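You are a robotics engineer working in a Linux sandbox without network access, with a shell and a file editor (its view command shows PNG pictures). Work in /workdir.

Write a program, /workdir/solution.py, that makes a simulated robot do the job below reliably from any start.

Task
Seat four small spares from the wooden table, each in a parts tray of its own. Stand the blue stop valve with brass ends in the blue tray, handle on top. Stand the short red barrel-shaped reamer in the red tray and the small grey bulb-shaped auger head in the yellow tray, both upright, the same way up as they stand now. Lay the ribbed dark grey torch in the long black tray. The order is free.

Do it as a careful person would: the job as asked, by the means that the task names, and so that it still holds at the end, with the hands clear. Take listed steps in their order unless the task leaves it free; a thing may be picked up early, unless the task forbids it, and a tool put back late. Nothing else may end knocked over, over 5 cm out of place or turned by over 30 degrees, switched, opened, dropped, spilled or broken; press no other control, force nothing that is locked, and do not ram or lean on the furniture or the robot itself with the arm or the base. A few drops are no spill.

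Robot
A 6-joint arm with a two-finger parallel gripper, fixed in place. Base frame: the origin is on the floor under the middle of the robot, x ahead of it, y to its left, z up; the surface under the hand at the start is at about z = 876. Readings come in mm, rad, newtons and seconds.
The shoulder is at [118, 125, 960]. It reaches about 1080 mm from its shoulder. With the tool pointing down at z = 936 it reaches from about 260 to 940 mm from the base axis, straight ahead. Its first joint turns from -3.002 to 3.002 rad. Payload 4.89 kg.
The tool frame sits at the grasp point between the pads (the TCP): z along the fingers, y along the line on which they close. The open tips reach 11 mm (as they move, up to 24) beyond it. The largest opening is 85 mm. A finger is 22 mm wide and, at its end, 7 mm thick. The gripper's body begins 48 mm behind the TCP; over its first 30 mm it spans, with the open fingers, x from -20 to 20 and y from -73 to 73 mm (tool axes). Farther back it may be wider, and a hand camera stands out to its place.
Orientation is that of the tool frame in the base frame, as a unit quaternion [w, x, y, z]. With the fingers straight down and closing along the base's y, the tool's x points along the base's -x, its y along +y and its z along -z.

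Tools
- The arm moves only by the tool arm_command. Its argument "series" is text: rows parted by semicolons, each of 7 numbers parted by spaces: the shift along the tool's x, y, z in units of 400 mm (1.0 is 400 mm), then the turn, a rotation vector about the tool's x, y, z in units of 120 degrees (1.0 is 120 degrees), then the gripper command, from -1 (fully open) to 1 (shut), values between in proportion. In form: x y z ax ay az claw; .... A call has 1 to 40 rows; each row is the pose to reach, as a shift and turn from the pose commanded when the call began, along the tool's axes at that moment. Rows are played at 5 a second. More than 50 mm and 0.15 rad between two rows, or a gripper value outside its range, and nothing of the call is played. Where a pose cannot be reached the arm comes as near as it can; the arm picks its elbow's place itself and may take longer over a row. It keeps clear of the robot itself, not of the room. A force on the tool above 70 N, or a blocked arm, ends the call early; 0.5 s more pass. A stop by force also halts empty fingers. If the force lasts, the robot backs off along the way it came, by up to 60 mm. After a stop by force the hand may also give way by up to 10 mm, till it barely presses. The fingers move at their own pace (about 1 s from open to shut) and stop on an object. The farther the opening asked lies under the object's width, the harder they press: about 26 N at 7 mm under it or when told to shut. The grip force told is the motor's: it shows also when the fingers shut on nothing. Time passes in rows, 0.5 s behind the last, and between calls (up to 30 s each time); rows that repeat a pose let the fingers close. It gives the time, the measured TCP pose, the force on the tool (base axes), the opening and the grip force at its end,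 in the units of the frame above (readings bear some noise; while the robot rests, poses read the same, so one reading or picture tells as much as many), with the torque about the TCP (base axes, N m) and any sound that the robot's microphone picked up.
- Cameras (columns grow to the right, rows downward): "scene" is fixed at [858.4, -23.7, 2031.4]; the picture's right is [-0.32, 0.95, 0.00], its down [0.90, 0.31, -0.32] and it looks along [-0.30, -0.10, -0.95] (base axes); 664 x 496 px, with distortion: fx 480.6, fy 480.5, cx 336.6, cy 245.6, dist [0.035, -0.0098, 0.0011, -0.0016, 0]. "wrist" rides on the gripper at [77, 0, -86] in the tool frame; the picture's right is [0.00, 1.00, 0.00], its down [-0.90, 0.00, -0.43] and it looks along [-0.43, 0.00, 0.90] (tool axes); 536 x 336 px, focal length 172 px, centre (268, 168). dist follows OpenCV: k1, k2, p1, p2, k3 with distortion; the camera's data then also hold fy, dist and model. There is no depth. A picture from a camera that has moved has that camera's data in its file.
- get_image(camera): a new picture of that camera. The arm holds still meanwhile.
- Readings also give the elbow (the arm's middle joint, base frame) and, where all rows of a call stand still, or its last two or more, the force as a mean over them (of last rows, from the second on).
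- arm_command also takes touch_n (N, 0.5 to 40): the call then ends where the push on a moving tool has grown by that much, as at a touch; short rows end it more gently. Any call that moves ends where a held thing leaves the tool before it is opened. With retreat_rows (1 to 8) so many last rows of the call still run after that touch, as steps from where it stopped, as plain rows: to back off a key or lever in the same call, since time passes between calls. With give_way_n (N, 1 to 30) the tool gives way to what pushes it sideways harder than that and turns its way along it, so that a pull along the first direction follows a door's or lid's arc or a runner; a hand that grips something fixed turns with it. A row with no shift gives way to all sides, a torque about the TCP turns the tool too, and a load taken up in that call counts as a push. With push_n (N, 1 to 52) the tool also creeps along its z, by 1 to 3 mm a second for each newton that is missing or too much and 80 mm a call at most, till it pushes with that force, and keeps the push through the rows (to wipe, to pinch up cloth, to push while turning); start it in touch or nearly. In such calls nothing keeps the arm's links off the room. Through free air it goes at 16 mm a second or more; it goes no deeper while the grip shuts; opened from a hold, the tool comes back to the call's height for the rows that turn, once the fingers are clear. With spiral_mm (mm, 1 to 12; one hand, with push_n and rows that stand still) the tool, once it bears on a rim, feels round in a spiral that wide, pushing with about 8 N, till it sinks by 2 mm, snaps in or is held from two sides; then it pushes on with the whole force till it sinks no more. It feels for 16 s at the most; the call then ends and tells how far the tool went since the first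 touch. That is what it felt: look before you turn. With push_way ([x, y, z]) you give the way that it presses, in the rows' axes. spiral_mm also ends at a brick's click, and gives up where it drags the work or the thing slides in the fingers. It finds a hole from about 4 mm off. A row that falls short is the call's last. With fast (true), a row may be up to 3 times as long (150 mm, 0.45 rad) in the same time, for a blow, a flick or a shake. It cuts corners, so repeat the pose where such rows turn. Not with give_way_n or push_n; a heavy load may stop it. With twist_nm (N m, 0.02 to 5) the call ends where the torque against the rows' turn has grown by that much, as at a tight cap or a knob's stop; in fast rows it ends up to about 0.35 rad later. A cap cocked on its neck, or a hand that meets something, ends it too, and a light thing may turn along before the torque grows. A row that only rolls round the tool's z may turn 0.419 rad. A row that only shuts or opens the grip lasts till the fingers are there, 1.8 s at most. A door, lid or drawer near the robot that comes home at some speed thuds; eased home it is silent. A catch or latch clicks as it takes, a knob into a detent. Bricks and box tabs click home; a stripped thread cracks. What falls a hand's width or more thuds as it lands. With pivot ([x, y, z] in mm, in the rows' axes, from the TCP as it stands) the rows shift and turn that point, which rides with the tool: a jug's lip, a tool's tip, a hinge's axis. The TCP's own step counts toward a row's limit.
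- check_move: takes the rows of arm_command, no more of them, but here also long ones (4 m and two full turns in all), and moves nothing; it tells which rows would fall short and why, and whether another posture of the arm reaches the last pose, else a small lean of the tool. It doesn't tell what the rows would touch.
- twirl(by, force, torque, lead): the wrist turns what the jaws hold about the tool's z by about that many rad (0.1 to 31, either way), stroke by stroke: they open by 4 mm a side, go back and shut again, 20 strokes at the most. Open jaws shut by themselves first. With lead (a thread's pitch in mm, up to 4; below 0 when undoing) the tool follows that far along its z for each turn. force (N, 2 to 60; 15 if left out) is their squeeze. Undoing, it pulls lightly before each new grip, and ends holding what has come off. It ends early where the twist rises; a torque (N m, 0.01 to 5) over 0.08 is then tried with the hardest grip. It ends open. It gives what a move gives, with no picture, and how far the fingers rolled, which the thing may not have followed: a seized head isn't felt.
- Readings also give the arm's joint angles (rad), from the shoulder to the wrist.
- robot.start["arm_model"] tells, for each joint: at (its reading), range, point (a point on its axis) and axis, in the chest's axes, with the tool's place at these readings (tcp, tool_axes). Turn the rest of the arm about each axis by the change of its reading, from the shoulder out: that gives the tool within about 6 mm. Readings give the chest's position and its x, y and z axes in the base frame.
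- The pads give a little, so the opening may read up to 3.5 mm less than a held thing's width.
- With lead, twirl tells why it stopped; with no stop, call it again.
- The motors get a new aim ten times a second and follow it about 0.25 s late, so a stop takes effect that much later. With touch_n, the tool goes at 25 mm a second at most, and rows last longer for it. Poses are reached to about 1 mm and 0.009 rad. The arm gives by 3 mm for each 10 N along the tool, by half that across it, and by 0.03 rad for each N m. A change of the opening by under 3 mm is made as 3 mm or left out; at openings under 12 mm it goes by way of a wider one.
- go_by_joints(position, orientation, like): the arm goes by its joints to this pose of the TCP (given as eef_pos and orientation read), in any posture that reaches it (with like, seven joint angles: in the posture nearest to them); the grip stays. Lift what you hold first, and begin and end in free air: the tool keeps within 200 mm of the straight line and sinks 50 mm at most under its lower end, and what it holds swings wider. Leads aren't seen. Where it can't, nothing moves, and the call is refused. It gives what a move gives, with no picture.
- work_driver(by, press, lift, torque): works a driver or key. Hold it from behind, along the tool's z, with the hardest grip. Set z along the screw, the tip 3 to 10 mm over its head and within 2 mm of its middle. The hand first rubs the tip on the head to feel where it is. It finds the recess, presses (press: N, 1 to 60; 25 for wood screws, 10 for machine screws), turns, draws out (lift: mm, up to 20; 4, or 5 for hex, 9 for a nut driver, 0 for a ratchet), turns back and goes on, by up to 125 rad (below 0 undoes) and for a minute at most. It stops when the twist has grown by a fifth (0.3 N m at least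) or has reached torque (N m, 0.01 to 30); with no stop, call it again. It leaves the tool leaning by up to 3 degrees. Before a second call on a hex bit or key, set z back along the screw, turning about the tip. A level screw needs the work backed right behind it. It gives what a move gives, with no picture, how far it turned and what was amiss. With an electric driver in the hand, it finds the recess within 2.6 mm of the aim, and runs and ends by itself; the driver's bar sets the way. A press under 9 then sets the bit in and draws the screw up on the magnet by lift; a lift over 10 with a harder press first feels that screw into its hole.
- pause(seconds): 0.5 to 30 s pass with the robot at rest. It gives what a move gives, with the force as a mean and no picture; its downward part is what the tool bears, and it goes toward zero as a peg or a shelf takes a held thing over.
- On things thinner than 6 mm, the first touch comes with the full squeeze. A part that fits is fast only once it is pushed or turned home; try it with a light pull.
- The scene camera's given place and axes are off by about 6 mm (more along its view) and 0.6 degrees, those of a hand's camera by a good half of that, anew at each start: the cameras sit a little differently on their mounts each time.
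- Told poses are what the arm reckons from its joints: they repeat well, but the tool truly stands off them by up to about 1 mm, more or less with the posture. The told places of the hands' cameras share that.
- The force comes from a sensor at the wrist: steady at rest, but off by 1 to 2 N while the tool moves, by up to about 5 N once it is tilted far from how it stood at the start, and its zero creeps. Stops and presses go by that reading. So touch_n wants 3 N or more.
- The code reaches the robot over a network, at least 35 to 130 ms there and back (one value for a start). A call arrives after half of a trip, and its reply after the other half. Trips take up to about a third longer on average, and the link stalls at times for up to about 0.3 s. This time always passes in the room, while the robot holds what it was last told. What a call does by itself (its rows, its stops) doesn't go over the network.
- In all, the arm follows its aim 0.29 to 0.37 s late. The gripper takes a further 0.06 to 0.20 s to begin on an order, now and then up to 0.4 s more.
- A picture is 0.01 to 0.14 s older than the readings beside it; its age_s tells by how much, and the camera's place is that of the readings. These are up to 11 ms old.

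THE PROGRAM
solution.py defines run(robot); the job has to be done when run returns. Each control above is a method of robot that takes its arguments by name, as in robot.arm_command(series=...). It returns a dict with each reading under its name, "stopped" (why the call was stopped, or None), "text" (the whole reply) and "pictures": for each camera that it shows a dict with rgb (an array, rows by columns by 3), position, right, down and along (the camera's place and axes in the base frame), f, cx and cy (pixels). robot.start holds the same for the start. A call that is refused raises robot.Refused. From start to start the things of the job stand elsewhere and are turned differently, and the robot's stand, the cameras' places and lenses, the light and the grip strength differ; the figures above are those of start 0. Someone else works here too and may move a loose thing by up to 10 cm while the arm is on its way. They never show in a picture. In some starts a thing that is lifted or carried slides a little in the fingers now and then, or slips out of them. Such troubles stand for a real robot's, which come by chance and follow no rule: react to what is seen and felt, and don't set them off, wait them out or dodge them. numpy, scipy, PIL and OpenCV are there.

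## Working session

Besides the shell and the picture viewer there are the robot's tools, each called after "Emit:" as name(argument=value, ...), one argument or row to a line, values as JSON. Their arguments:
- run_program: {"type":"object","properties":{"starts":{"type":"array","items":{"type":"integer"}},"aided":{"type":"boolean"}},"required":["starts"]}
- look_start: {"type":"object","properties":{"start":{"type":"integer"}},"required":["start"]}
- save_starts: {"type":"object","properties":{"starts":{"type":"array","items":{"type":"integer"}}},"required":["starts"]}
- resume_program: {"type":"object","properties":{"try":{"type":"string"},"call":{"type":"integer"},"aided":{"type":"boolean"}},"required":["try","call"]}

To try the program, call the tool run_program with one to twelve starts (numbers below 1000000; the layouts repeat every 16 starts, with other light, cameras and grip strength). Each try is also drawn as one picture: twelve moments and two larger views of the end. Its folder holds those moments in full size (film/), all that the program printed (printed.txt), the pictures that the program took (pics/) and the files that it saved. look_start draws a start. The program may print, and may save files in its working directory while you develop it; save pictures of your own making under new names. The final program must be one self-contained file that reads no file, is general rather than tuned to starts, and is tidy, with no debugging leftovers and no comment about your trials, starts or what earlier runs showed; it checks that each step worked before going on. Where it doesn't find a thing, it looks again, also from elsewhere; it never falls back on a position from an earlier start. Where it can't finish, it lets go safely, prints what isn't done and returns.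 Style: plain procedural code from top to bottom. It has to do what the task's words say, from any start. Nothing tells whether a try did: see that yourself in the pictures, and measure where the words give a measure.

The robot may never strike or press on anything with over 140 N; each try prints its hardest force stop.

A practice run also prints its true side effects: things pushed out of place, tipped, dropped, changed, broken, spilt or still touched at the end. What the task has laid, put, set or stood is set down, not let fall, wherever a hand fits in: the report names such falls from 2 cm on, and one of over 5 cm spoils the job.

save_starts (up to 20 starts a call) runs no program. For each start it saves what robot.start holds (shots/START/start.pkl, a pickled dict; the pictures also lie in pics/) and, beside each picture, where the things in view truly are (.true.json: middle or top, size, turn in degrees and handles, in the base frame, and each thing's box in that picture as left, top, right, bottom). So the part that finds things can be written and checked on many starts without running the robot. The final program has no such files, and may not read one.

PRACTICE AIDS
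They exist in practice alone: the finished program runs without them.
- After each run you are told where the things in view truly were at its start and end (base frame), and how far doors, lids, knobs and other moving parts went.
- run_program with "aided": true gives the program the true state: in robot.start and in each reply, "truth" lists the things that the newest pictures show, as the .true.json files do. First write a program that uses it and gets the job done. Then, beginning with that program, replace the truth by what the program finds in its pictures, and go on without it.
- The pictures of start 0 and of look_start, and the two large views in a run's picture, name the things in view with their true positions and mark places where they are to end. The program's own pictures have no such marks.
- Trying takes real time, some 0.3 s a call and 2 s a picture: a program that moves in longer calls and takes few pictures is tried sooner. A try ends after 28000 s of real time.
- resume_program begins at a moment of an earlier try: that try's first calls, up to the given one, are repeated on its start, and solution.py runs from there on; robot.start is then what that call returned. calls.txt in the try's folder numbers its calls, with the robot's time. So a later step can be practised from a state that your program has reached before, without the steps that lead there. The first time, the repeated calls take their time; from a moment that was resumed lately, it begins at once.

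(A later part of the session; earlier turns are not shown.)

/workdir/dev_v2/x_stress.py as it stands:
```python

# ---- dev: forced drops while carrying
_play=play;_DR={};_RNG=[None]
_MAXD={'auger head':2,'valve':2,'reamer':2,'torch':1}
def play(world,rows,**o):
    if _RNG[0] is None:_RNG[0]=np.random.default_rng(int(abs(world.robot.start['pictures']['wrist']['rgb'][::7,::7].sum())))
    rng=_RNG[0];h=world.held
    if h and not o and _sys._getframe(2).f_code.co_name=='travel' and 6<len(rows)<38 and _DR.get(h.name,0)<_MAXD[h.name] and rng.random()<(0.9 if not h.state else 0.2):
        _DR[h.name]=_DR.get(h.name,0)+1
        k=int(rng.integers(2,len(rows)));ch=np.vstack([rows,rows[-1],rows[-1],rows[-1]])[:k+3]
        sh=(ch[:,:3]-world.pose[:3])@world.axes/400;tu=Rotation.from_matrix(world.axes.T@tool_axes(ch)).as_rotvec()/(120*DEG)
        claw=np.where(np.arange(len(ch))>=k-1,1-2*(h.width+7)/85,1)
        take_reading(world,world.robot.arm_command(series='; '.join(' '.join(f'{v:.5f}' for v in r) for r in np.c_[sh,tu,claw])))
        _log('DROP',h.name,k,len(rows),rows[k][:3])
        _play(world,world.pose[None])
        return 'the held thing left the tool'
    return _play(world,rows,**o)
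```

```bash
cd /workdir && cat dev/p4_act.py
```

```text
# ---------------------------------------------------------------- moving

class Setback(Exception):
    """A step did not work; it has to be tried afresh."""


def out_of_time(world):
    return world.reply["time"] > world.deadline


def take_reading(world, reply):
    w, x, y, z = reply["orientation"]
    world.reply = reply
    world.axes = Rotation.from_quat([x, y, z, w]).as_matrix()
    world.pose = np.r_[reply["eef_pos"], attitude(world.axes)]
    near = reply["joint angles"][0] - reply["joint angles"][6]
    world.pose[3] = near + wrap(world.pose[3] - near)


def play(world, rows, **options):
    """Play poses as rows; returns why the arm stopped early, or None."""
    claw = 1 - 2 * world.opening / FULL_OPENING
    rows = np.vstack([rows, rows[-1]])
    for chunk in np.array_split(rows, 1 + (len(rows) - 1) // 40):
        shifts = (chunk[:, :3] - world.pose[:3]) @ world.axes / 400
        turns = Rotation.from_matrix(world.axes.T @ tool_axes(chunk)).as_rotvec() / (120 * DEG)
        series = "; ".join(" ".join(f"{value:.5f}" for value in (*row, claw)) for row in np.c_[shifts, turns])
        take_reading(world, world.robot.arm_command(series=series, **options))
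        if world.reply["stopped"] or np.linalg.norm(world.pose[:3] - chunk[-1, :3]) > 12:
            return world.reply["stopped"] or "it fell short"
    return None


def set_opening(world, opening):
    world.opening = min(opening, FULL_OPENING)
    play(world, world.pose[None])


def check_hold(world, rows, stopped):
    """Make sure that the part is still held as it was; if it is gone, note where along the rows to look for it."""
    held = world.held
    if not held or (abs(world.reply["width"] - held.width) < 5 and "left the tool" not in (stopped or "")):
        return
    set_opening(world, 0)
    if world.reply["width"] > 5:
        held.width, held.sag = world.reply["width"], 35
        raise Setback("it slid in the fingers")
    way = rows[:np.linalg.norm(rows[:, :3] - world.pose[:3], axis=1).argmin() + 1, :3]
    behind = np.linalg.norm((way - way[-1])[:, :2], axis=1)
    world.places[held.name] = [way[abs(behind - 55).argmin()]] if stopped else list(way)
    world.fallen.add(held.name)
    world.held = None
    raise Setback("it slipped out of the fingers")


def move(world, path, step=40):
    """Follow a path through free air; the hand has to arrive, and with what it holds."""
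    rows = path_rows(path, step)
    stopped = play(world, rows)
    check_hold(world, rows, stopped)
    if stopped:
        raise Setback(f"the arm did not arrive ({stopped})")


def travel(world, goal):
    move(world, plan_path(world, goal), 35 if world.held else 45)


def feel_down(world, goal, step, force):
    """Go straight to the goal in even steps; returns whether a touch ended the way."""
    share = np.linspace(0, 1, int(np.linalg.norm(goal[:3] - world.pose[:3]) / step) + 2)[1:, None]
    rows = world.pose + (goal - world.pose) * share
    stopped = play(world, rows, touch_n=force)
    check_hold(world, rows, stopped)
    return bool(stopped)


def back_off(world):
    """Bring the empty hand straight up, out from among the things; by the joints if it is stuck."""
    start = world.robot.start
    try:
        for height in (60, 40, 20):
            goal = raised(world.pose, height)
            if posture(world.arm, goal[None])[0][0] and not play(world, path_rows([world.pose, goal], 15)):
                return
        if not posture(world.arm, world.pose[None])[0][0] and np.hypot(*world.pose[:2]) < 600:
            take_reading(world, world.robot.go_by_joints(position=list(start["eef_pos"]), orientation=list(start["orientation"]),
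                                                         like=list(start["joint angles"])))
    except world.robot.Refused as trouble:
        print(f"while backing off: {trouble}")


# ---------------------------------------------------------------- looking

def hand_view(world):
    """A picture from the hand's camera, with the hand and what it holds blanked out."""
    view = make_view(world.robot.get_image(camera="wrist")["pictures"]["wrist"], world.mount)
    clear = np.ones(view.rgb.shape[:2], np.float32)
    solids = [grid(*spans) for spans in hand_blocks(world.reply["width"]) + [((-38, 38), (-42, 42), (-80, -62))]]
    for points in solids + ([load_points(world.held)] if world.held else []):
        fill_hull(clear, project(view, carried(world.pose, points)), 0.0)
    return blanked(view, cv2.erode(clear, np.ones((7, 7))))


def scene_view(world):
    return make_view(world.robot.get_image(camera="scene")["pictures"]["scene"])


def look(world, point, distance=240, lowest=0, side=UP):
    """Two views of the point, side by side, which also go into the height map; none if it is out of reach."""
    pose = plan_look(world, point, distance, lowest, side)
    if pose is None:
        return []
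    half = min(0.09 * distance, 30)
    first, second = sorted((sidestep(pose, step) for step in (-half, half)), key=lambda p: np.linalg.norm(p - world.pose))
    travel(world, first)
    if world.opening < FULL_OPENING:
        set_opening(world, FULL_OPENING)
    views = [hand_view(world)]
    move(world, [world.pose, second])
    views.append(hand_view(world))
    views[0].points = stereo_points(*views)
    map_points(world, views[0].points)
    return views


def polar(radius, degrees):
    return np.array([radius * np.cos(degrees * DEG), radius * np.sin(degrees * DEG), TABLE])


def survey(world):
    """Look over the work space from high up and set the hand's camera right; returns the pairs of views."""
    stations = [(470, 12), (470, -20), (500, -52), (830, -42), (830, -15), (830, 12)]
    if bearing(world.pose) < -0.3:
        stations = stations[2::-1] + stations[:2:-1]
    pairs = []
    for station in stations:
        try:
            pairs.append([packed(view) for view in look(world, polar(*station), 390, 1170)])
        except (Setback, world.robot.Refused):
            back_off(world)
    pairs = [pair for pair in pairs if pair]
    views = [view for pair in pairs for view in pair] + [hand_view(world)]
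    world.mount = finger_offset(views[::-1], world.pose[:3], world.axes, world.reply["width"])

    # The fingertips tell little about the camera's height; the level at which the table comes out does.
    levels = np.concatenate([view.points[:, 2] + world.mount @ view.axes[:, 2] - TABLE for view, _ in pairs] + [[0]])
    world.mount += np.median(levels[abs(levels) < 9]) * np.array([0, -0.27, 0.96])
    for view in views:
        view.at = view.at + world.mount @ view.axes
    world.heights[:] = BARE
    for view, _ in pairs:
        map_points(world, view.points + world.mount @ view.axes)
    world.clutter = world.heights.copy()
    return pairs


def share_of(heights, low, high):
    return np.mean((heights > TABLE + low) & (heights < TABLE + high)) if len(heights) else 0.0


def support(thing, points):
    """1 if the surface points over the thing's middle lie on it, -1 if they lie at other heights, 0 if they are few."""
    under = points[np.linalg.norm(points[:, :2] - thing.at[:2], axis=1) < 14]
    if len(under) < 60:
        return 0
    on_it = abs(under[:, 2] + 6 - relief(thing)[cells(under)]) < 12
    return 1 if on_it.sum() > 60 else -1 if on_it.mean() < 0.1 else 0


def weighed(world, things, points=np.zeros((0, 3))):
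    """The things that the heights allow, the likeliest first; `points` are surface points from their own views.

    A part that was met before is likelier near its last place, and as a new bump in a tray or on what was bare table.
    """
    allowed = []
    for thing in things:
        here = cells(thing.at + grid(range(-12, 13, 3), range(-12, 13, 3), [0]))
        around = cells(thing.at + grid(range(-150, 151, 6), range(-150, 151, 6), [0]))
        was_bare = 1
        if not (thing.name in PARTS and holder(world.things, thing.at)):
            on_table = share_of(world.heights[around], -7, 7) > 0.02 and 320 < np.hypot(*thing.at[:2]) < 1120
            if not on_table or share_of(world.heights[here], np.ptp(outline(thing)[:, 2]) + 20, 1000) > 0.3:
                continue
            was_bare = share_of(world.clutter[here], -12, 12)
        backing = support(thing, points)
        if backing < 0 or was_bare < 0.3 and thing.name in world.met:
            thing.score -= 0.13
        elif backing > 0 and was_bare > 0.7:
            thing.score += 0.1
        if thing.name in world.met:
            thing.score -= max(apart(thing.at, world.places[thing.name][0]) - 150, 0) / 2000
        allowed.append(thing)
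    return sorted(allowed, key=lambda thing: -thing.score)


def overview(world, name, views, states=(0,)):
    """Poses of the thing that fit views from high up."""
    middle, radius = (views[0].at, 330) if views[0].at[2] < TABLE + 600 else (polar(650, -12), 700)
    return search(name, views, world.things if name in PARTS else {}, middle, radius, 5 if name in PARTS else 2, states)


def leads(world, found):
    """Those of the poses that are likely and lie apart, the best first."""
    distinct = []
    for thing in weighed(world, found):
        if all(apart(thing.at, other.at) > 40 for other in distinct):
            distinct.append(thing)
    return distinct


def take_stock(world):
    """Note where the trays and then the parts seem to be."""
    groups = survey(world) + [[scene_view(world)]]
    for names in (TRAYS, PARTS):
        found = []
        for group in groups:
            views = [unpacked(view) for view in group]
            found += [thing for name in names for thing in overview(world, name, views)]
        for name in names:
            likely = leads(world, [thing for thing in found if thing.name == name])
            world.places[name] = [thing.at for thing in likely[:4]]
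            if likely and likely[0].score > MODELS[name].sure:
                world.things[name] = likely[0]


def best_of(favourite, others, lead):
    """The favourite, unless others fit better by the given lead; then the best of those."""
    return max([favourite] + [thing for thing in others if thing.score > favourite.score + lead], key=lambda thing: thing.score)


def update_trays(world, views):
    """Follow the trays that lie under these views; returns the names of those that were seen well."""
    seen = []
    for name in TRAYS:
        old = world.things.get(name)
        if old and beyond_walls(old, views[0].at) < 90:
            others = [fit(old, views, {}, 40, 4, (quarter + np.array([-4, 0, 4])) * DEG) for quarter in (0, 90, 180, 270)]
            new = best_of(refine(old, views, {}), [refine(box, views, {}) for box in others], 0.04)
            if new.score < TRAYS[name].sure:
                new = best_of(new, search(name, views, {}, old.at, 160, 2), 0.1)
            if new.score > TRAYS[name].sure:
                world.things[name] = new
                seen.append(name)
    return seen


def stations_near(point):
    """Places that together cover the work space, the nearest first."""
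    stations = [polar(radius, degrees) for radius, step in ((430, 24), (630, 16), (830, 12)) for degrees in range(-56, 29, step)]
    return sorted(stations, key=lambda station: apart(station, point))


def find_tray(world, name):
    """Make sure that the tray's place is known, by looking again from other places if need be."""
    for point in world.places[name] + stations_near(world.pose):
        if name in world.things or out_of_time(world):
            break
        views = look(world, np.r_[point[:2], TABLE], 330, 1120)
        found = leads(world, overview(world, name, views)) if views else []
        if found and found[0].score > TRAYS[name].sure:
            world.things[name] = found[0]
    return name in world.things


def close_views(world, point, side=UP):
    views = look(world, np.r_[point[:2], floor_at(world.things, point) + 20], side=side)
    if views:
        update_trays(world, views)
    return [without_rims(view, world.things) for view in views]


def inspect(world, name, point):
    """Look closely at a place; returns the part if it seems to be there or nearby."""
    model, views = PARTS[name], close_views(world, point)
    if not views:
        return None
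    found = weighed(world, search(name, views, world.things, point, 190, 5, range(len(model.rests))), views[0].points)
    if not found or found[0].score < 0.85 * model.sure:
        return None
    best = found[0]
    has_two_ends = model.rests[best.state].period == FULL_TURN
    rivals = [part for part in found if part.score > best.score - 0.07 and apart(part.at, best.at) < 70
              and (part.state != best.state or has_two_ends and abs(wrap(part.yaw - best.yaw)) > 2)]
    spot = vantage(world.things, best.at)
    if rivals and apart(spot, point) < 50:
        way = best.axes[:, 2 if best.state else 1] * [1, 1, 0] + [1e-3, 0, 0]
        way *= -1 if way @ (spot - best.at) < -10 else 1
        more = close_views(world, best.at, UP + 0.45 * way / np.linalg.norm(way))
        scores = [refine(part, views + more, world.things).score for part in [best] + rivals]
        best = ([best] + rivals)[np.argmax(scores)]
    return best


def places_to_try(world, name):
    """Where to look for the part: where it should be, round about that, where the scene camera hints, then all over."""
    places = world.places[name] or [world.pose[:3]]
    yield from places
    yield from places[0] + ring(2, 0, 130, 5)
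    hints = leads(world, overview(world, name, [scene_view(world)], range(len(PARTS[name].rests))))
    yield from (part.at for part in hints[:2])
    yield from stations_near(places[0])


def locate(world, name):
    """Find the part by close looks, the last of them from straight above it. A weak fit needs more looks."""
    expected = world.things.pop(name, None)
    tried, fitting = [], []
    for place in places_to_try(world, name):
        point = vantage(world.things, place)
        if any(apart(point, other) < 70 for other in tried):
            continue
        tried.append(point)
        part = inspect(world, name, point)
        if part and apart(vantage(world.things, part.at), point) > 50:
            tried.append(vantage(world.things, part.at))
            part = inspect(world, name, tried[-1])
        if part and apart(vantage(world.things, part.at), tried[-1]) < 50:
            fitting.append(part)
            if part.score > PARTS[name].sure or expected and expected.state == part.state and apart(expected.at, part.at) < 12:
                break
        if out_of_time(world) or fitting and len(tried) > 5:
            break
    part = max(fitting, key=lambda part: part.score, default=None)
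    if part:
        world.things[name], world.places[name] = part, [part.at]
        if name not in world.met:
            forget(world.clutter, part, TABLE)
            world.met.add(name)
    return part


# ---------------------------------------------------------------- the steps

def pick_up(world, part, plan):
    """Come down round the part, close on it and lift it."""
    hovers = withdrawn(np.tile(plan.pose, (7, 1)), plan.lift + np.arange(0, 140, 20)[:, None])
    above = hovers[np.minimum(room(world, obstacles(world), hovers, hand_points(FULL_OPENING)), 9).argmax()]
    if world.pose[2] > above[2] + 30:
        world.opening = plan.opening
    travel(world, above)
    if world.opening != plan.opening:
        set_opening(world, plan.opening)
    seen = refine(part, [without_rims(hand_view(world), world.things)], world.things)
    moved = seen.score < 0.6 * min(part.score, 0.65) or apart(seen.at, part.at) > 9
    if moved and apart(part.at, world.doubted) > 6:
        world.doubted = part.at
        raise Setback("it is no longer where it was seen")
    world.failed.append(plan)
    if feel_down(world, plan.pose, 5, 6) and world.pose[2] - plan.pose[2] > 4:
        raise Setback("the hand touched something on its way down")
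    set_opening(world, 0)
    if abs(world.reply["width"] - plan.grip.width) > 6:
        set_opening(world, plan.opening)
        raise Setback("the fingers did not close on it")
    world.failed.clear()
    axes = axes_in_hand(part, plan.pose)
    at = (part.at + part.axes @ plan.grip.point - world.pose[:3]) @ world.axes - axes @ plan.grip.point
    world.held = SimpleNamespace(name=part.name, state=part.state, at=at * [1, 0, 1], axes=axes, width=world.reply["width"],
                                 sag=0, bumped=False)
    forget(world.heights, world.things.pop(part.name))
    move(world, [world.pose, raised(world.pose, 30)], 15)


def set_down(world, plan, way_is_clear):
    """Lower the part till it bears on the floor, open the fingers and leave upwards."""
    held = world.held
    slow = raised(plan.pose, 30 + held.sag)
    if world.pose[2] > slow[2] + 5:
        if way_is_clear:
            move(world, [world.pose, slow], 22)
        elif feel_down(world, slow, 5, 5):
            held.bumped = True
            raise Setback("it touched something on its way down")
    touched = feel_down(world, raised(plan.pose, -8), 2.5, 4)
    if touched and world.pose[2] > plan.pose[2] + 8:
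        feel_down(world, raised(plan.pose, -8), 1.5, 5)
    let_go(world)
    world.places[held.name] = [plan.part.at]
    world.things[held.name] = plan.part
    move(world, [world.pose, raised(world.pose, plan.lift)], 15)


def let_go(world):
    held, world.held = world.held, None
    world.fallen.discard(held.name)
    set_opening(world, held.width + GRIP_MARGIN)


def deliver(world):
    """Set the held part down in its tray, or on the table if it has to be gripped anew first."""
    held = world.held
    name = PARTS[held.name].tray
    tray_floor = TABLE + TRAYS[name].floor
    for _ in range(3):
        box, maps = world.things[name], obstacles(world)
        final = PARTS[held.name].rests[held.state].then == 0 and not held.bumped
        plans = plan_set_down(world, maps, tray_spots(box), 0, tray_floor) if final else []
        if not plans:
            break
        within = holder(world.things, world.pose[:3]) == name and not held.state
        travel(world, raised(plans[0].pose, held.sag + (25 if within else TABLE + TRAYS[name].height + 25 - tray_floor)))
        seen = within or name in update_trays(world, [hand_view(world)])
        if np.linalg.norm(world.things[name].at - box.at) < 12:
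            return set_down(world, plans[0], seen)
    plan = plan_stopover(world, obstacles(world))
    if not plan:
        raise Setback("there is no place to set it down")
    travel(world, raised(plan.pose, held.sag + 34))
    set_down(world, plan, False)


def seat(world, name):
    """Work on the part till a close look shows it seated, or its time is used up. Returns whether it was handled."""
    world.deadline = min(world.reply["time"] + TIME_FOR_A_PART, TIME_FOR_THE_JOB)
    world.seated.discard(name)
    handled = False
    for _ in range(16):
        try:
            if not world.held:
                part = locate(world, name) if find_tray(world, PARTS[name].tray) else None
                if not part:
                    print(f"{name}: it or its tray was not found")
                    break
                seated = part.state == 0 and holder(world.things, part.at) == PARTS[name].tray
                plan = None if seated and name not in world.fallen else plan_grip(world, obstacles(world, name), part)
                if seated and not (plan and plan.space > 5):
                    world.seated.add(name)
                    break
                if not plan or out_of_time(world):
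                    print(f"{name}: there is no {'time' if plan else 'room for the fingers'} left")
                    break
                handled = True
                pick_up(world, part, plan)
            deliver(world)
        except (Setback, world.robot.Refused) as trouble:
            print(f"{name}: {trouble}")
            if not world.held:
                back_off(world)
    put_away(world)
    return handled


def put_away(world):
    """If a part is still held, lower it onto whatever is under it and let go there."""
    for _ in range(3):
        if not world.held:
            return
        world.places[world.held.name] = [world.pose[:3]]
        try:
            feel_down(world, raised(world.pose, TABLE + 25 - world.pose[2]), 4, 4)
            let_go(world)
        except (Setback, world.robot.Refused) as trouble:
            print(f"while letting go: {trouble}")
        if not world.held:
            back_off(world)


def run(robot):
    world = SimpleNamespace(robot=robot, arm=arm_sizes(robot.start), mount=np.zeros(3), opening=FULL_OPENING, held=None,
                            heights=np.full(MAP_SHAPE, BARE, np.float32), things={}, places={}, met=set(), fallen=set(),
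                            seated=set(), doubted=np.zeros(3), failed=[], deadline=TIME_FOR_THE_JOB)
    take_reading(world, robot.start)
    take_stock(world)

    # Go round till a round finds nothing left to move, so that all four are seen in place at the end.
    for _ in range(4):
        if not any([seat(world, name) for name in PARTS if world.reply["time"] < TIME_FOR_THE_JOB]):
            break
    back_off(world)
    open_items = [name for name in PARTS if name not in world.seated]
    print("Not done: " + ", ".join(open_items) if open_items else "All four parts are seated.")
```

```bash
cd /workdir && cat dev/p2_see.py
```

```text
# ---------------------------------------------------------------- pictures

def make_view(picture, mount=np.zeros(3)):
    """A picture as a pinhole view; `mount` corrects the camera's place along its own axes."""
    lens = np.array([[picture["f"], 0, picture["cx"] - 0.5],
                     [0, picture.get("fy", picture["f"]), picture["cy"] - 0.5], [0, 0, 1]])
    rgb = np.ascontiguousarray(picture["rgb"])
    if picture.get("dist") is not None:
        rgb = cv2.undistort(rgb, lens, np.array(picture["dist"], float))
    axes = np.array([picture["right"], picture["down"], picture["along"]], float)
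    return SimpleNamespace(rgb=rgb, lens=lens, axes=axes, at=np.array(picture["position"]) + mount @ axes,
                           maps=feature_maps(rgb))


def over(value, level, softness):
    return 0.5 + 0.5 * np.tanh((value - level) / softness)


def blurred(image, sigma):
    return cv2.GaussianBlur(image, (0, 0), sigma)


def usual(image, steps):
    """The median over each pixel's wider surroundings, to so many steps for a unit."""
    return cv2.medianBlur(np.uint8(np.clip(image * steps, 0, 255)), 71) / steps


def slope_maps(kind, dx, dy, total):
    """The direction of the slopes as the cosine and sine of twice its angle, weighed against the `total` of their energy."""
    xx, xy, yy = (np.atleast_3d(product).mean(2) for product in (dx * dx, dx * dy, dy * dy))
    energy = total(xx + yy)
    return {kind + " cos": (xx - yy) / energy, kind + " sin": 2 * xy / energy}


def feature_maps(rgb):
    """Per pixel: how well each colour fits, the direction of edges and of stripes, and whether the pixel counts."""
    log = np.log(rgb.astype(np.float32) + 8)
    red, light, blue = np.moveaxis(blurred(log, 0.6), 2, 0)
    red, blue = red - light, blue - light
    tint = np.hypot(red - 0.03, blue - 0.03)
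    ground = usual(tint, 80)
    rough = np.sqrt(blurred((light - blurred(light, 1.2)) ** 2, 1.0))
    mean = blurred(light, 2.0)
    maps = {
        "red": over(red, 0.55, 0.15) * over(blue, -0.7, 0.2),
        "blue": over(-red, 0.35, 0.15) * over(blue, 0.2, 0.1),
        "navy": over(blue, 0.5, 0.1) * over(-red, 0.2, 0.15),
        "yellow": over(-blue, 0.9, 0.2),
        "brass": over(-blue, 0.48, 0.12) * over(0.6, red, 0.1),
        "black": over(4.45, light, 0.15) * over(0.3, tint, 0.08),
        "matt": over(4.45, light, 0.15) * over(0.3, tint, 0.08) * over(usual(light, 40) - light, 0.2, 0.12),
        "dark": over(4.6, mean, 0.15) * over(blue, -0.16, 0.06) * over(0.3, tint, 0.08),
        "ribs": over(0.3, tint, 0.08) * over(blue, -0.18, 0.06) * over(mean, 3.75, 0.15) * over(5.0, mean, 0.15),
        "grey": over(0.3, tint, 0.1) * over(blue, -0.14, 0.06),
        "steel": over(0.17, tint, 0.06) * over(light, 4.6, 0.25) * over(light - blurred(light, 7), 0.05, 0.08),
        "pale": over(0.6 * ground, tint, 0.04 + 0.15 * ground) * over(light, 4.0, 0.2) * over(0.05, rough, 0.02),
        "smooth": over(0.014, rough, 0.008) * over(light, 3.6, 0.3),
        "seen": rgb.max(2) > 0,
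    }
    maps["plain red"] = maps["red"] * over(blurred(log[..., 0], 1.0) - blurred(log[..., 0], 9), -0.03, 0.03)
    dx, dy = (cv2.Sobel(blurred(log, 0.8), cv2.CV_32F, 1 - k, k) / 8 for k in (0, 1))
    dx, dy = (d + 2 * (d - d.mean(2, keepdims=True)) for d in (dx, dy))
    maps |= slope_maps("edge", dx, dy, lambda e: (cv2.dilate(e, np.ones((3, 3))) + cv2.dilate(e, np.ones((5, 5)))) / 2 + 0.03 ** 2)
    fine = log[..., 0] - blurred(log[..., 0], 1.2)
    dx, dy = (cv2.Scharr(fine, cv2.CV_32F, 1 - k, k) / 32 for k in (0, 1))
    least = np.where(maps["red"] > 0.5, 0.004, 0.02)
    maps |= slope_maps("grain", dx, dy, lambda e: blurred(e, 2.5) + least ** 2)
    for key in ("grain cos", "grain sin"):
        maps[key] = blurred(np.clip(maps[key], -1.5, 1.5), 1.5)
    return {key: np.float32(value) for key, value in maps.items()}


def blanked(view, clear):
    return SimpleNamespace(**{**vars(view), "maps": {key: image * clear for key, image in view.maps.items()}})


def packed(view):
    """The view without its bulky maps, for keeping."""
    return SimpleNamespace(**{**vars(view), "maps": {"seen": view.maps["seen"]}})


def unpacked(view):
    return blanked(SimpleNamespace(**{**vars(view), "maps": feature_maps(view.rgb)}), view.maps["seen"])


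def project(view, points):
    pixels = (points - view.at) @ (view.lens @ view.axes).T
    return pixels[..., :2] / np.maximum(pixels[..., 2:], 1)


def back_project(view, pixels, depth):
    rays = np.c_[pixels, np.ones(len(pixels))] @ np.linalg.inv(view.lens).T
    return view.at + (rays * depth[:, None]) @ view.axes


def sample(image, pixels):
    """The image's values at a two-dimensional array of pixel positions; 0 outside of it."""
    return cv2.remap(image, np.float32(pixels), None, cv2.INTER_LINEAR)


def fill_hull(image, pixels, value):
    cv2.fillConvexPoly(image, cv2.convexHull(np.int32(np.clip(pixels, -2e4, 2e4) * 16)), value, shift=4)


def finger_offset(views, at, axes, opening):
    """The error of the hand camera's place, from where the fingertips stand in its pictures."""
    view = views[0]
    image = blurred(np.float32(np.sqrt(np.median([v.rgb.mean(2) for v in views], axis=0))), 0.7)
    half, steps = opening / 2 - 0.4, np.linspace(0.15, 0.85, 10)[:, None]
    points, normals = [], []
    for side in (-1, 1):
        tip = np.array([[9.3, half + 7, -1], [9.3, half + 7, 9], [9.3, half, 9], [-9.3, half, 9], [-9.3, half, -16]])
        tip = (tip * [1, side, 1]) @ axes.T + at
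        for a, b in zip(tip, tip[1:]):
            du, dv = project(view, b) - project(view, a)
            points.append(a + steps * (b - a))
            normals.append(np.tile(side * np.array([-dv, du]) / np.hypot(du, dv), (len(steps), 1)))
    points, normals = np.array(points), np.array(normals)

    def cost(shift):
        pixels = project(view, points - shift @ view.axes)
        return np.mean(sample(image, pixels - normals) - sample(image, pixels + normals)) + 0.004 * shift @ shift

    first = min(grid(range(-9, 10), range(-9, 10), (-4, 0, 4)), key=cost)
    best = minimize(cost, first, method="Nelder-Mead", options={"initial_simplex": first + 0.7 * np.eye(4, 3)})
    return best.x if best.fun < -1 else np.zeros(3)


def stereo_points(left, right):
    """Points on the surfaces that two views, taken side by side, both show."""
    if (right.at - left.at) @ left.axes[0] < 0:
        left, right = right, left
    base = np.linalg.norm(right.at - left.at)
    across = (right.at - left.at) / base
    down = np.cross(left.axes[2], across)
    down /= np.linalg.norm(down)
    reach = 16 * int(np.ceil(left.lens[0, 0] * base / 90 / 16))
    lens = left.lens + [[0, 0, reach], [0, 0, 0], [0, 0, 0]]
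    common = SimpleNamespace(at=left.at, lens=lens, axes=np.array([across, down, np.cross(across, down)]))
    rows, columns = left.rgb.shape[0], left.rgb.shape[1] + reach

    def rectified(view, image):
        return cv2.warpPerspective(image, lens @ common.axes @ view.axes.T @ np.linalg.inv(view.lens), (columns, rows))

    a, b = rectified(left, left.rgb), rectified(right, right.rgb)
    matcher = cv2.StereoSGBM_create(0, reach, 5, P1=400, P2=2400, disp12MaxDiff=1, preFilterCap=31, uniquenessRatio=15,
                                    speckleWindowSize=80, speckleRange=1)
    shift = matcher.compute(a, b) / 16
    pixels = np.dstack(np.meshgrid(np.arange(columns), np.arange(rows))).astype(float)
    partners = pixels - shift[..., None] * [1, 0]
    slope_a, slope_b = (cv2.Sobel(np.float32(image.mean(2)), cv2.CV_32F, 1, 0) / 8 for image in (a, sample(b, partners)))
    ab, aa, bb = (cv2.blur(product, (7, 7)) for product in (slope_a * slope_b, slope_a ** 2, slope_b ** 2))
    good = ((shift > 4) & (ab > 0.7 * np.sqrt((aa + 0.3) * (bb + 0.3))) & (rectified(left, left.maps["seen"]) > 0.99)
            & (sample(rectified(right, right.maps["seen"]), partners) > 0.99))
    depth = lens[0, 0] * base / shift[good]
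    points = back_project(common, pixels[good], depth)
    spacing = cKDTree(points).query(points, k=[13])[0][:, 0]
    return points[(spacing < 3.5 * depth / lens[0, 0]) & (np.linalg.norm(points - left.at, axis=1) < 620)]


# ---------------------------------------------------------------- finding things

def contour(view, points, spacing):
    """Points along the silhouette of a convex piece, with the step in the picture from each to the next."""
    hull = points[cv2.convexHull(np.float32(project(view, points)), returnPoints=False)[:, 0]]
    hull = np.vstack([hull, hull[0]])
    run = np.r_[0, np.cumsum(np.linalg.norm(np.diff(hull, axis=0), axis=1))]
    marks = np.arange(spacing / 2, run[-1], spacing)
    behind, ahead = (np.stack([np.interp(marks + side, run, axis) for axis in hull.T], 1) for side in (-0.2, 0.2))
    return behind, project(view, ahead) - project(view, behind)


def probes(thing, view):
    """What the view should show of the thing: a list of (map name, points in space, weights)."""
    model, size = MODELS[thing.name], 160
    how = model.rests[thing.state]
    pieces = [(how.paint.get(colour, colour), points @ thing.axes.T + thing.at) for colour, points in model.pieces]
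    pieces.sort(key=lambda piece: -np.linalg.norm(piece[1].mean(0) - view.at))
    extent = np.clip(project(view, outline(thing)), -100, 750)
    scale = 0.8 * size / max(np.ptp(extent, axis=0).max(), 1)
    low = extent.min(0) - 0.1 * size / scale
    index = np.zeros((size, size), np.uint8)
    for k, (_, points) in enumerate(pieces):
        fill_hull(index, (project(view, points) - low) * scale, k + 1)
    depths = np.array([0] + [(points.mean(0) - view.at) @ view.axes[2] for _, points in pieces])
    masks = {colour: np.float32([False] + [c == colour for c, _ in pieces])[index] for colour, _ in pieces}
    cores = {colour: np.argwhere(cv2.erode(mask, np.ones((5, 5)))) for colour, mask in masks.items()}
    shares = {colour: len(core) ** 0.15 for colour, core in cores.items() if len(core) > 10}
    found = []
    for colour, share in shares.items():
        share /= sum(shares.values())
        row, column = cores[colour][np.linspace(0, len(cores[colour]) - 1, 37).astype(int)].T
        core = back_project(view, np.c_[column, row] / scale + low, depths[index[row, column]])
        found.append((colour, core, np.full(37, 0.3 * share / 37)))
        if how.grain and how.grain[0] == colour:
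            du, dv = project(view, thing.at + thing.axes[:, how.grain[1]]) - project(view, thing.at)
            found += slopes("grain", core, np.arctan2(dv, du), np.full(37, 0.5 * share / 37))
        edge, steps = map(np.vstack, zip(*(contour(view, points, model.size / 11) for c, points in pieces if c == colour)))
        lengths = np.linalg.norm(steps, axis=1) + 1e-9
        pixels, normals = project(view, edge), steps[:, ::-1] * [1, -1] / lengths[:, None]
        inside, outside = (sample(masks[colour], ((pixels - low) * scale + side * normals)[None])[0] for side in (-2, 3))
        keep = (inside > 0.5) & (outside < 0.5)
        if keep.any():
            edge, pixels, normals, weights = edge[keep], pixels[keep], normals[keep], share * lengths[keep] / lengths[keep].sum()
            found += [("seen", edge, weights)] + slopes("edge", edge, np.arctan2(normals[:, 1], normals[:, 0]), 0.6 * weights)
            for offset, worth in ((-1.5, 0.2), (1.5, -0.25)):
                found.append((colour, back_project(view, pixels + offset * normals, (edge - view.at) @ view.axes[2]), worth * weights))
    return found


def slopes(kind, points, angles, weights):
    """Probes for edges whose brightness changes along the given directions in the picture."""
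    return [(kind + " cos", points, weights * np.cos(2 * angles)), (kind + " sin", points, weights * np.sin(2 * angles))]


def match(thing, views, shifts):
    """How well the thing, moved by each of the shifts, fits the views: near 0 not at all, near 1 fully."""
    fit, seen = np.zeros(len(shifts)), np.zeros(len(shifts))
    for view in views:
        for key, points, weights in probes(thing, view):
            total = seen if key == "seen" else fit
            total += sample(view.maps[key], project(view, points + shifts[:, None])) @ weights
    return fit / np.maximum(seen, 0.75 * len(views))


def clear_of_walls(thing, things, shifts):
    """For each of the shifts, whether the thing then lies on one side of every tray wall."""
    clear, slack = np.ones(len(shifts), bool), 5
    for box in (things[name] for name in TRAYS if name in things and beyond_walls(things[name], thing.at) < 150):
        beyond = beyond_walls(box, outline(thing)[::3] + shifts[:, None])
        within = beyond_walls(box, thing.at) < 2
        clear &= beyond.max(1) < slack if within else beyond.min(1) > TRAYS[box.name].wall - slack
    return clear


def fit(thing, views, things, span, step, turns):
    """The best pose within `span` of the thing's place and at the given changes of yaw."""
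    offsets = np.arange(-round(span / step), round(span / step) + 1) * step
    best = placed(thing.name, thing.state, *thing.at[:2], thing.yaw, thing.floor)
    for change in turns if MODELS[thing.name].rests[thing.state].period else [0]:
        trial = placed(thing.name, thing.state, *thing.at[:2], thing.yaw + change, thing.floor)
        shifts = grid(offsets, offsets, [0])
        shifts = shifts[clear_of_walls(trial, things, shifts)]
        scores = match(trial, views, shifts) if len(shifts) else [0]
        if max(scores) > best.score:
            best = placed(thing.name, thing.state, *(thing.at + shifts[np.argmax(scores)])[:2], trial.yaw, thing.floor)
            best.score = max(scores)
    return best


def refine(thing, views, things):
    step, swing = (1.5, 4 * DEG) if thing.name in PARTS else (2.5, 2.5 * DEG)
    thing = fit(thing, views, things, 6 * step, step, np.arange(-3, 4) * swing)
    return fit(thing, views, things, step, step / 3, np.arange(-2, 3) * swing / 3)


def best_views(views, point):
    """The two views that show the point best: sharply, from above, and not behind the hand."""
    def worth(view):
        ray = point - view.at
        patch = project(view, point + grid((-25, 0, 25), (-25, 0, 25), [0]))[None]
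        return sample(view.maps["seen"], patch).mean() ** 2 * view.lens[0, 0] * ray[2] ** 2 / np.linalg.norm(ray) ** 3

    return [view for view in sorted(views, key=worth, reverse=True)[:2] if worth(view) > 0.03]


def seeds(seek, views, middle, radius, floor, count):
    """The places within the radius where the views show a spot of the colour and size sought."""
    colour, spot, height = seek
    cell = max(2.0, spot / 6)
    offsets = np.arange(-radius - 3 * spot, radius + 3 * spot, cell)
    points = (grid(offsets, offsets, [0]) + [*middle[:2], floor + height]).reshape(len(offsets), -1, 3)
    total, seen = 0, 0
    for view in views:
        pixels = project(view, points)
        steep = ((view.at[2] - points[..., 2]) / np.linalg.norm(points - view.at, axis=2)) ** 4
        total = total + steep * sample(view.maps[colour], pixels)
        seen = seen + steep * sample(view.maps["seen"], pixels)
    plan = np.float32(total / (seen + 0.05))
    spots = blurred(plan, 0.6 * spot / cell) - blurred(plan, 1.8 * spot / cell)
    side = 2 * int(1.5 * spot / cell) + 1
    peaks = (spots == cv2.dilate(spots, np.ones((side, side)))) & (spots > 0.02)
    peaks &= np.linalg.norm(points[..., :2] - middle[:2], axis=2) < radius
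    return points[peaks][np.argsort(-spots[peaks])[:count]]


def beyond_walls(box, points):
    """How far the points lie outside of the tray's inner space; negative within it."""
    return (abs((points - box.at) @ box.axes)[..., :2] - TRAYS[box.name].inner).max(-1)


def holder(things, point):
    """The tray that the point lies in or over, if any."""
    return next((name for name in TRAYS if name in things and beyond_walls(things[name], point) < 2), None)


def floor_at(things, point):
    name = holder(things, point)
    return TABLE + (TRAYS[name].floor if name else 0)


def vantage(things, point):
    """The place to look down on for seeing the point: the point, but in a tray well away from the walls."""
    name = holder(things, point)
    if not name:
        return point
    box, limits = things[name], np.r_[TRAYS[name].inner - 80, np.inf]
    return box.at + box.axes @ np.clip((point - box.at) @ box.axes, -limits, limits)


def without_rims(view, things):
    """The view with the rims of the trays blanked out, as their lines can pass for ribs."""
    rows, columns = view.rgb.shape[:2]
    rays = back_project(view, grid(range(rows), range(columns))[:, ::-1], np.ones(rows * columns)) - view.at
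    clear = np.ones(len(rays), bool)
    for box in (things[name] for name in TRAYS if name in things):
        camera, directions = (view.at - box.at) @ box.axes, rays @ box.axes
        for _, wall in TRAYS[box.name].pieces[1:]:
            (left, near, _), (right, far, top) = wall.min(0) - [5, 5, 0], wall.max(0) + [5, 5, 0]
            x, y = (camera[k] + directions[:, k] * (top - camera[2]) / directions[:, 2] for k in (0, 1))
            clear &= (x < left) | (x > right) | (y < near) | (y > far)
    return blanked(view, clear.reshape(rows, columns))


def fits(name, state, views, things, starts):
    """The best poses of the thing in one of its rests, from starts that each give a place and a span."""
    model, rough = MODELS[name], []
    for seed, span in starts:
        chosen = best_views(views, seed)
        for yaw in np.arange(0, model.rests[state].period or 1, np.pi) if chosen else ():
            thing = placed(name, state, *seed[:2], yaw, floor_at(things, seed))
            rough.append((fit(thing, chosen, things, span, model.size / 12, np.arange(12) * 15 * DEG), chosen))
    rough.sort(key=lambda item: -item[0].score)
    return [refine(thing, chosen, things) for thing, chosen in rough[:4] if thing.score > 0.25]


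def search(name, views, things, middle, radius, count, states=(0,)):
    """Poses of the thing near the middle that fit the views, the best first.

    In close views a round part is also tried at every place, and any part all over its own tray.
    """
    model, found = MODELS[name], []
    close = name in PARTS and radius < 250
    own = things.get(model.tray) if close and model.blends_in else None
    for state in states:
        spots = seeds(model.rests[state].seek, views, middle, radius, floor_at(things, middle), count)
        starts = [(spot, 0.7 * model.size) for spot in spots]
        if own and beyond_walls(own, middle) < 40:
            x, y = (TRAYS[own.name].inner - 20) / 2
            starts += [(own.at + own.axes @ quarter, max(x, y)) for quarter in grid((-x, x), (-y, y), [30])]
        if close and not model.rests[state].period:
            starts += [(middle + offset, 45) for offset in grid((-90, 0, 90), (-90, 0, 90), [0])]
        found += fits(name, state, views, things, starts)
    return sorted(found, key=lambda thing: -thing.score)
```

```bash
cd /workdir && cat build.sh && ls dev && cat dev/t13.py && cat dev/lib.py && cat dev/x_stress.py && cat dev/ed.py && ls runs | tail -30
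```

```text
#!/bin/bash
cd /workdir; cat dev/p1_head.py dev/p2_see.py dev/p3_plan.py dev/p4_act.py > dev/final.py
if [ "$1" = final ]; then cp dev/final.py solution.py; else cat dev/final.py dev/wrap.py $1 > solution.py; fi
python3 -m py_compile solution.py && wc -l solution.py
cases8.pkl
cl_011_start1.npy
cl_011_start4.npy
cl_014_start3.npy
cl_014_start5.npy
cl_014_start6.npy
cl_016_start22.npy
cl_016_start26.npy
cl_016_start27.npy
cl_016_start29.npy
cl_016_start32.npy
cl_016_start34.npy
cl_016_start35.npy
cl_016_start37.npy
cl_016_start39.npy
cl_016_start9.npy
core0.py
ed.py
final.py
held.py
kin.py
lg.sh
lib.py
ls.sh
mk.py
models.py
o.png
p1_head.py
p2_see.py
p3_plan.py
p4_act.py
t1.py
t10.py
t11.py
t12.py
t12b.py
t13.py
t14.py
t15.py
t16.py
t17.py
t18.py
t19.py
t2.py
t20.py
t21.py
t22.py
t23.py
t24.py
t25.py
t26.py
t27.py
t28.py
t29.py
t3.py
t30.py
t31.py
t32.py
t33.py
t34.py
t35.py
t36.py
t37.py
t38.py
t4.py
t5.py
t6.py
t7.py
t8.py
t9.py
true.pkl
v.py
v2.py
v3.py
vis0.py
wrap.py
x_drop.py
x_stress.py
exec(open('/workdir/dev/lib.py').read())
import time
for r in ('011_start0','011_start13','011_start4'):
    D,P=load(r)
    d=[d for d in D.values() if 'pick_up' in d['who']][0]
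    for name in PARTS:
        w=NS(arm=arm_sizes(P['start']),heights=P['heights'].copy(),things={a:NS(**b) for a,b in d['things'].items()},pose=d['pose'].copy(),failed=[],held=None,opening=85,reply={'width':85},axes=d['axes'])
        if name not in w.things: continue
        part=w.things[name]
        t=time.time();plan=plan_grip(w,obstacles(w,name),part);t1=time.time()
        w.pose=plan.pose;w.axes=tool_axes(w.pose)
        axes=axes_in_hand(part,plan.pose)
        at=(part.at+part.axes@plan.grip.point-w.pose[:3])@w.axes-axes@plan.grip.point
        w.held=NS(name=name,state=0,at=at*[1,0,1],axes=axes,width=plan.grip.width,sag=0);w.opening=0;w.reply={'width':plan.grip.width}
        w.things.pop(name);w.pose=raised(w.pose,30)
        tn=PARTS[name].tray;fl=TABLE+TRAYS[tn].floor
        ps=plan_set_down(w,obstacles(w),tray_spots(w.things[tn]),0,fl);t2=time.time()
        path=plan_path(w,raised(ps[0].pose,TABLE+TRAYS[tn].height+25-fl));t3=time.time()
        print(r,name,'%.2f %.2f %.2f'%(t1-t,t2-t1,t3-t2),len(path_rows(path,35)),[np.round(p[:3]).astype(int).tolist() for p in path])
import sys,pickle,numpy as np,cv2
from types import SimpleNamespace as NS
np.set_printoptions(precision=1,suppress=True,linewidth=200)
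G={}
exec(compile(open('/workdir/dev/final.py').read(),'final','exec'),G)
globals().update({k:v for k,v in G.items() if not k.startswith('__')})
TN={'torch':'inspection torch','valve':'blue stop valve','reamer':'hand reamer','auger head':'auger head','blue tray':'25 mm weld cap bin','red tray':'25 mm weld bend bin','yellow tray':'15 mm brass cap bin','black tray':'black accessory tray'}
def load(r):
    P=pickle.load(open('/workdir/runs/'+r+'/data.pkl','rb'))
    return {d['n']:d for d in P['D']},P
def rgb(d): return cv2.imdecode(d['pic']['rgb'],1)
def truth(d,name,key='centre'):
    for t in d['truth'] or []:
        if t['name']==TN[name] and key in t: return t
def crop(d,pt,half=60,z=4):
    v=make_view(dict(d['pic'],rgb=rgb(d)),d['mount'] if d['cam']=='wrist' else np.zeros(3))
    u=project(v,np.array(pt,float))
    im=cv2.getRectSubPix(v.rgb,(2*half,2*half),tuple(float(x) for x in u))
    return cv2.resize(im,None,fx=z,fy=z,interpolation=cv2.INTER_CUBIC)
def sheet(ims,cols,fn):
    ims=list(ims)
    while len(ims)%cols: ims.append(0*ims[0])
    cv2.imwrite(fn,np.vstack([np.hstack(ims[i:i+cols]) for i in range(0,len(ims),cols)])[...,::-1])
def hview(d):
    w=NS(robot=NS(get_image=lambda camera:{'pictures':{'wrist':dict(d['pic'],rgb=rgb(d))}}),mount=d['mount'],reply={'width':d['width']},pose=d['pose'],held=None)
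    return hand_view(w)
TR={'blue tray':(420,-130),'red tray':(420,110),'yellow tray':(670,-370),'black tray':(430,-450)}
def true_trays(r,d):
    s=int(r.split('start')[1])%16;o={}
    for k,c in TR.items():
        t=truth(d,k,'top')
        o[k]=placed(k,0,*t['top'][:2],np.radians(t['yaw']+90),TABLE) if t else placed(k,0,c[0],c[1]+50*(s in(2,5,7,15)),0,TABLE)
    return o
def true_state(name,t):
    x=t['tilt'];z=t['centre'][2]
    if name=='torch': return 0 if z<935 else None
    if z>930: return None
    if x<5: return 0
    if name=='valve': return {45:1,97:2,98:2,111:3,90:4}.get(x)
    return 2 if x>170 else 1

# ---- dev: forced drops while carrying
_play=play;_DR={};_RNG=[None]
_MAXD={'auger head':1,'valve':2,'reamer':1,'torch':1}
def play(world,rows,**o):
    if _RNG[0] is None:_RNG[0]=np.random.default_rng(int(abs(world.robot.start['pictures']['wrist']['rgb'][::7,::7].sum())))
    rng=_RNG[0];h=world.held
    if h and not o and _sys._getframe(2).f_code.co_name=='travel' and 8<len(rows)<38 and _DR.get(h.name,0)<_MAXD[h.name] and rng.random()<(0.9 if not h.state else 0.1):
        _DR[h.name]=_DR.get(h.name,0)+1
        k=int(rng.integers(int(len(rows)*0.4),len(rows)+1));k=min(k,len(rows)-1);ch=np.vstack([rows,rows[-1],rows[-1],rows[-1]])[:k+3]
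        sh=(ch[:,:3]-world.pose[:3])@world.axes/400;tu=Rotation.from_matrix(world.axes.T@tool_axes(ch)).as_rotvec()/(120*DEG)
        claw=np.where(np.arange(len(ch))>=k-1,1-2*(h.width+7)/85,1)
        take_reading(world,world.robot.arm_command(series='; '.join(' '.join(f'{v:.5f}' for v in r) for r in np.c_[sh,tu,claw])))
        _log('DROP',h.name,k,len(rows),rows[k][:3])
        _play(world,world.pose[None])
        return 'the held thing left the tool'
    return _play(world,rows,**o)
_seat=seat;_SE=set()
def seat(world,name):
    if name in _SE: return False
    _SE.add(name);return _seat(world,name)
TIME_FOR_THE_JOB=900.0;TIME_FOR_A_PART=280.0
def sub(f,a,b,n=1):
    s=open(f).read();assert s.count(a)==n,(f,a,s.count(a));open(f,'w').write(s.replace(a,b))
P3='dev/p3_plan.py';P4='dev/p4_act.py';P2='dev/p2_see.py';P1='dev/p1_head.py'
015_start14
015_start15
015_start18
015_start19
015_start21
015_start22
015_start24
015_start4
015_start7
015_start9
016_start22
016_start26
016_start27
016_start29
016_start32
016_start34
016_start35
016_start37
016_start39
016_start9
017_start40
017_start41
017_start42
017_start43
017_start44
017_start45
017_start46
017_start47
017_start48
017_start50
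```

```bash
cd /workdir && ./build.sh && time python3 dev/t13.py; cat dev/wrap.py; cat dev/ls.sh dev/lg.sh
```

```text
1415 solution.py
011_start0 auger head 0.20 0.17 0.16 14 [[640, -214, 933], [640, -214, 1040], [668, -368, 1040], [668, -368, 1028]]
011_start0 valve 0.09 0.18 0.29 23 [[903, -105, 969], [656, -76, 1070], [423, -121, 1070], [423, -121, 1064]]
011_start0 reamer 0.18 0.16 0.29 27 [[893, 6, 932], [893, 6, 952], [600, 73, 952], [566, 81, 1027], [415, 115, 1027]]
011_start0 torch 0.09 0.18 0.21 21 [[709, -587, 932], [632, -523, 1070], [431, -451, 1070], [431, -451, 1011]]
011_start13 auger head 0.18 0.17 0.21 18 [[559, -112, 934], [559, -112, 934], [578, -172, 934], [588, -205, 1029], [647, -391, 1029]]
011_start13 valve 0.10 0.17 0.31 27 [[879, 43, 969], [879, 43, 989], [633, -51, 989], [600, -64, 1064], [418, -133, 1064]]
011_start13 reamer 0.08 0.12 0.29 28 [[957, 220, 954], [957, 220, 974], [625, 153, 974], [591, 146, 1049], [439, 115, 1049]]
011_start13 torch 0.07 0.14 0.17 21 [[709, -591, 932], [630, -525, 1070], [430, -456, 1070], [430, -456, 1011]]
011_start4 auger head 0.19 0.16 0.24 21 [[581, -41, 933], [581, -41, 978], [619, -187, 978], [628, -221, 1028], [667, -371, 1028]]
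011_start4 valve 0.09 0.17 0.30 28 [[890, 71, 969], [890, 71, 989], [733, 5, 989], [700, -8, 1064], [419, -126, 1064]]
011_start4 reamer 0.19 0.17 0.28 27 [[879, 177, 932], [879, 177, 952], [637, 149, 952], [603, 145, 1027], [409, 122, 1027]]
011_start4 torch 0.08 0.17 0.20 21 [[711, -591, 933], [631, -524, 1070], [428, -453, 1070], [428, -453, 1012]]


# ---- dev wrapper
import pickle as _pk, sys as _sys, time as _tm
_TN={'torch':'inspection torch','valve':'blue stop valve','reamer':'hand reamer','auger head':'auger head','blue tray':'25 mm weld cap bin','red tray':'25 mm weld bend bin','yellow tray':'15 mm brass cap bin','black tray':'black accessory tray'}
_L=open('log.txt','w');_D=[];_T={};_W=[None];_N=[0]
np.set_printoptions(precision=1,suppress=True,linewidth=250)
def _log(*a): print(*a,file=_L,flush=True)
_print=print
def print(*a,**k):
    _print(*a,**k)
    if 'file' not in k:_print('PRINT',*a,file=_L,flush=True)
def _fmt(x):
    if isinstance(x,list): return '['+' | '.join(_fmt(y) for y in x[:4])+']'
    if isinstance(x,SimpleNamespace):
        if hasattr(x,'score'):
            t=_T.get(_TN[x.name]);e=(x.at[:2]-t.get('centre',t.get('top'))[:2]) if t else ''
            if t and x.name in PARTS: e=f"{e} z{t['centre'][2]:.0f} t{t['tilt']}"
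            return f'{x.name} s{x.state} {x.score:.2f} at {x.at} yaw {np.degrees(x.yaw):.0f} err {e}'
        if hasattr(x,'pose') and hasattr(x,'space'): return f'pose {x.pose[:3]} {np.degrees(x.pose[3:])} space {x.space:.1f} lift {x.lift:.0f}'
        if hasattr(x,'at') and hasattr(x,'axes') and hasattr(x,'width'): return f'held {x.name} {x.at} {np.degrees(attitude(x.axes.T))}'
        return '.'
    return str(x)
def _trace(n):
    if n not in globals(): return
    f=globals()[n]
    def g(*a,**k):
        r=f(*a,**k);_log('  >',n,*[x for x in a if isinstance(x,str)],_fmt(r));return r
    globals()[n]=g
for _n in('leads','inspect','finger_offset'):_trace(_n)
_pu=pick_up
def pick_up(w,part,plan): _log('  > grip',_fmt(plan),'open',plan.opening,'rights',plan.rights);return _pu(w,part,plan)
_sd=set_down
def set_down(w,plan,c): _log('  > set',_fmt(plan),'state',plan.part.state,c);return _sd(w,plan,c)
_search=search
def search(*a,**k):
    r=_search(*a,**k)
    if _sys._getframe(1).f_code.co_name!='overview':_log('  > search',_fmt(r))
    return r
_ut=update_trays
def update_trays(w,v):
    r=_ut(w,v);_log('  > trays',_fmt([w.things[n] for n in r]));return r
_refine=refine
def refine(*a,**k):
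    r=_refine(*a,**k)
    if _sys._getframe(1).f_code.co_name not in('search','<genexpr>','fits','<listcomp>','update_trays'):_log('  > refine',_fmt(r))
    return r
_tr=take_reading
def take_reading(w,r): _W[0]=w;_tr(w,r)
def _who():
    f=_sys._getframe(2);o=[]
    while f and f.f_code.co_name!='run':
        if f.f_code.co_name not in('g','play','<genexpr>','<listcomp>'):o.append(f.f_code.co_name)
        f=f.f_back
    return '<'.join(o[:4])
class _R:
    def __init__(s,r): s.r=r;s.start=r.start;s.Refused=r.Refused
    def __getattr__(s,n):
        def g(**k):
            r=getattr(s.r,n)(**k);_N[0]+=1
            for t in r.get('truth') or []:
                if 'centre' in t or t['name'] not in _T or 'top' in _T[t['name']]:_T[t['name']]=t
            if n=='get_image':
                w=_W[0];p=dict(r['pictures'][k['camera']]);who=_who();p['rgb']=cv2.imencode('.png',p['rgb'],[cv2.IMWRITE_PNG_COMPRESSION,1])[1]
                _D.append(dict(n=_N[0],who=who,cam=k['camera'],pic=p,truth=r.get('truth'),pose=w.pose.copy(),axes=w.axes.copy(),width=w.reply['width'],mount=w.mount.copy(),held=w.held and dict(vars(w.held)),things={a:dict(vars(b)) for a,b in w.things.items()}))
                tr=[f"{a}:{t['centre']} y{t['yaw']:.0f} t{t['tilt']}" for t in r.get('truth') or [] for a in PARTS if _TN[a]==t['name'] and np.hypot(*(np.array(t['centre'][:2])-w.pose[:2]))<(250 if k['camera']=='wrist' else 9e9)]
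                _log(_N[0],'IMG',k['camera'],who,*tr)
            elif 'eef_pos' in r:
                _log(_N[0],n[:3],_who(),f"t{r['time']}",r['eef_pos'],'w',r['width'],'g',r['grip_force'],'F',r['ft_force'],(r['stopped'] or '')[:60],*[l[:60] for l in r['text'].split('\n') if not l.startswith(('stopped','joints allow','time','eef','orient','ft_','torque:','width','grip_f','joint','elbow','chest'))])
            return r
        return g
_run=run
def run(robot):
    for t in robot.start.get('truth') or []:_T[t['name']]=t
    try:_run(_R(robot))
    finally:
        _pk.dump(dict(D=_D,heights=_W[0].heights,clutter=getattr(_W[0],'clutter',None),start={k:v for k,v in robot.start.items() if k!='pictures'}),open('data.pkl','wb'))
        _log('cpu',_tm.process_time(),'mem',__import__('resource').getrusage(0).ru_maxrss//1024)
TIME_FOR_THE_JOB=850.0;TIME_FOR_A_PART=300.0
#!/bin/bash
for r in "$@"; do echo "== $r"; grep -e '> inspect' -e '> grip' -e '> set' -e PRINT -e DROP -e '^cpu' /workdir/runs/$r/log.txt | sed -e 's/inspect auger head auger head/auger/; s/inspect \([a-z]*\) \1/\1/; s/^  > //; s/  */ /g; s/\[ /[/g; s/\.[0-9]\?\([] ]\)/\1/g; s/lift [0-9]* //; s/pose //; s/auger head/auger/; s/rights/r/' | cut -c1-120 | awk '{ if ($0==p) n++; else {if(n)print "  x" n+1; n=0; print}; p=$0}'; done
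#!/bin/bash
grep -v survey runs/$1/log.txt | grep -v -e 'refine .* tray' -e update_trays -e 'search \[[a-z]* tray' -e 'move<look' -e 'move<travel<look' -e 'set_opening<look' -e 'IMG wrist hand_view<look' -e 'leads .* tray' -e '> search' -e back_off| sed -e 's/hand_view<//; s/close_views<//; s/mean force.*//; s/ q [-0-9. ]*/ /; s/<pick_up<seat//; s/<set_down<deliver//; s/the force on the tool changed.*/touch/; s/inspect auger head auger/inspect auger/' | cut -c1-${2:-170}
real	0m6.968s
user	0m6.903s
sys	0m0.251s
```

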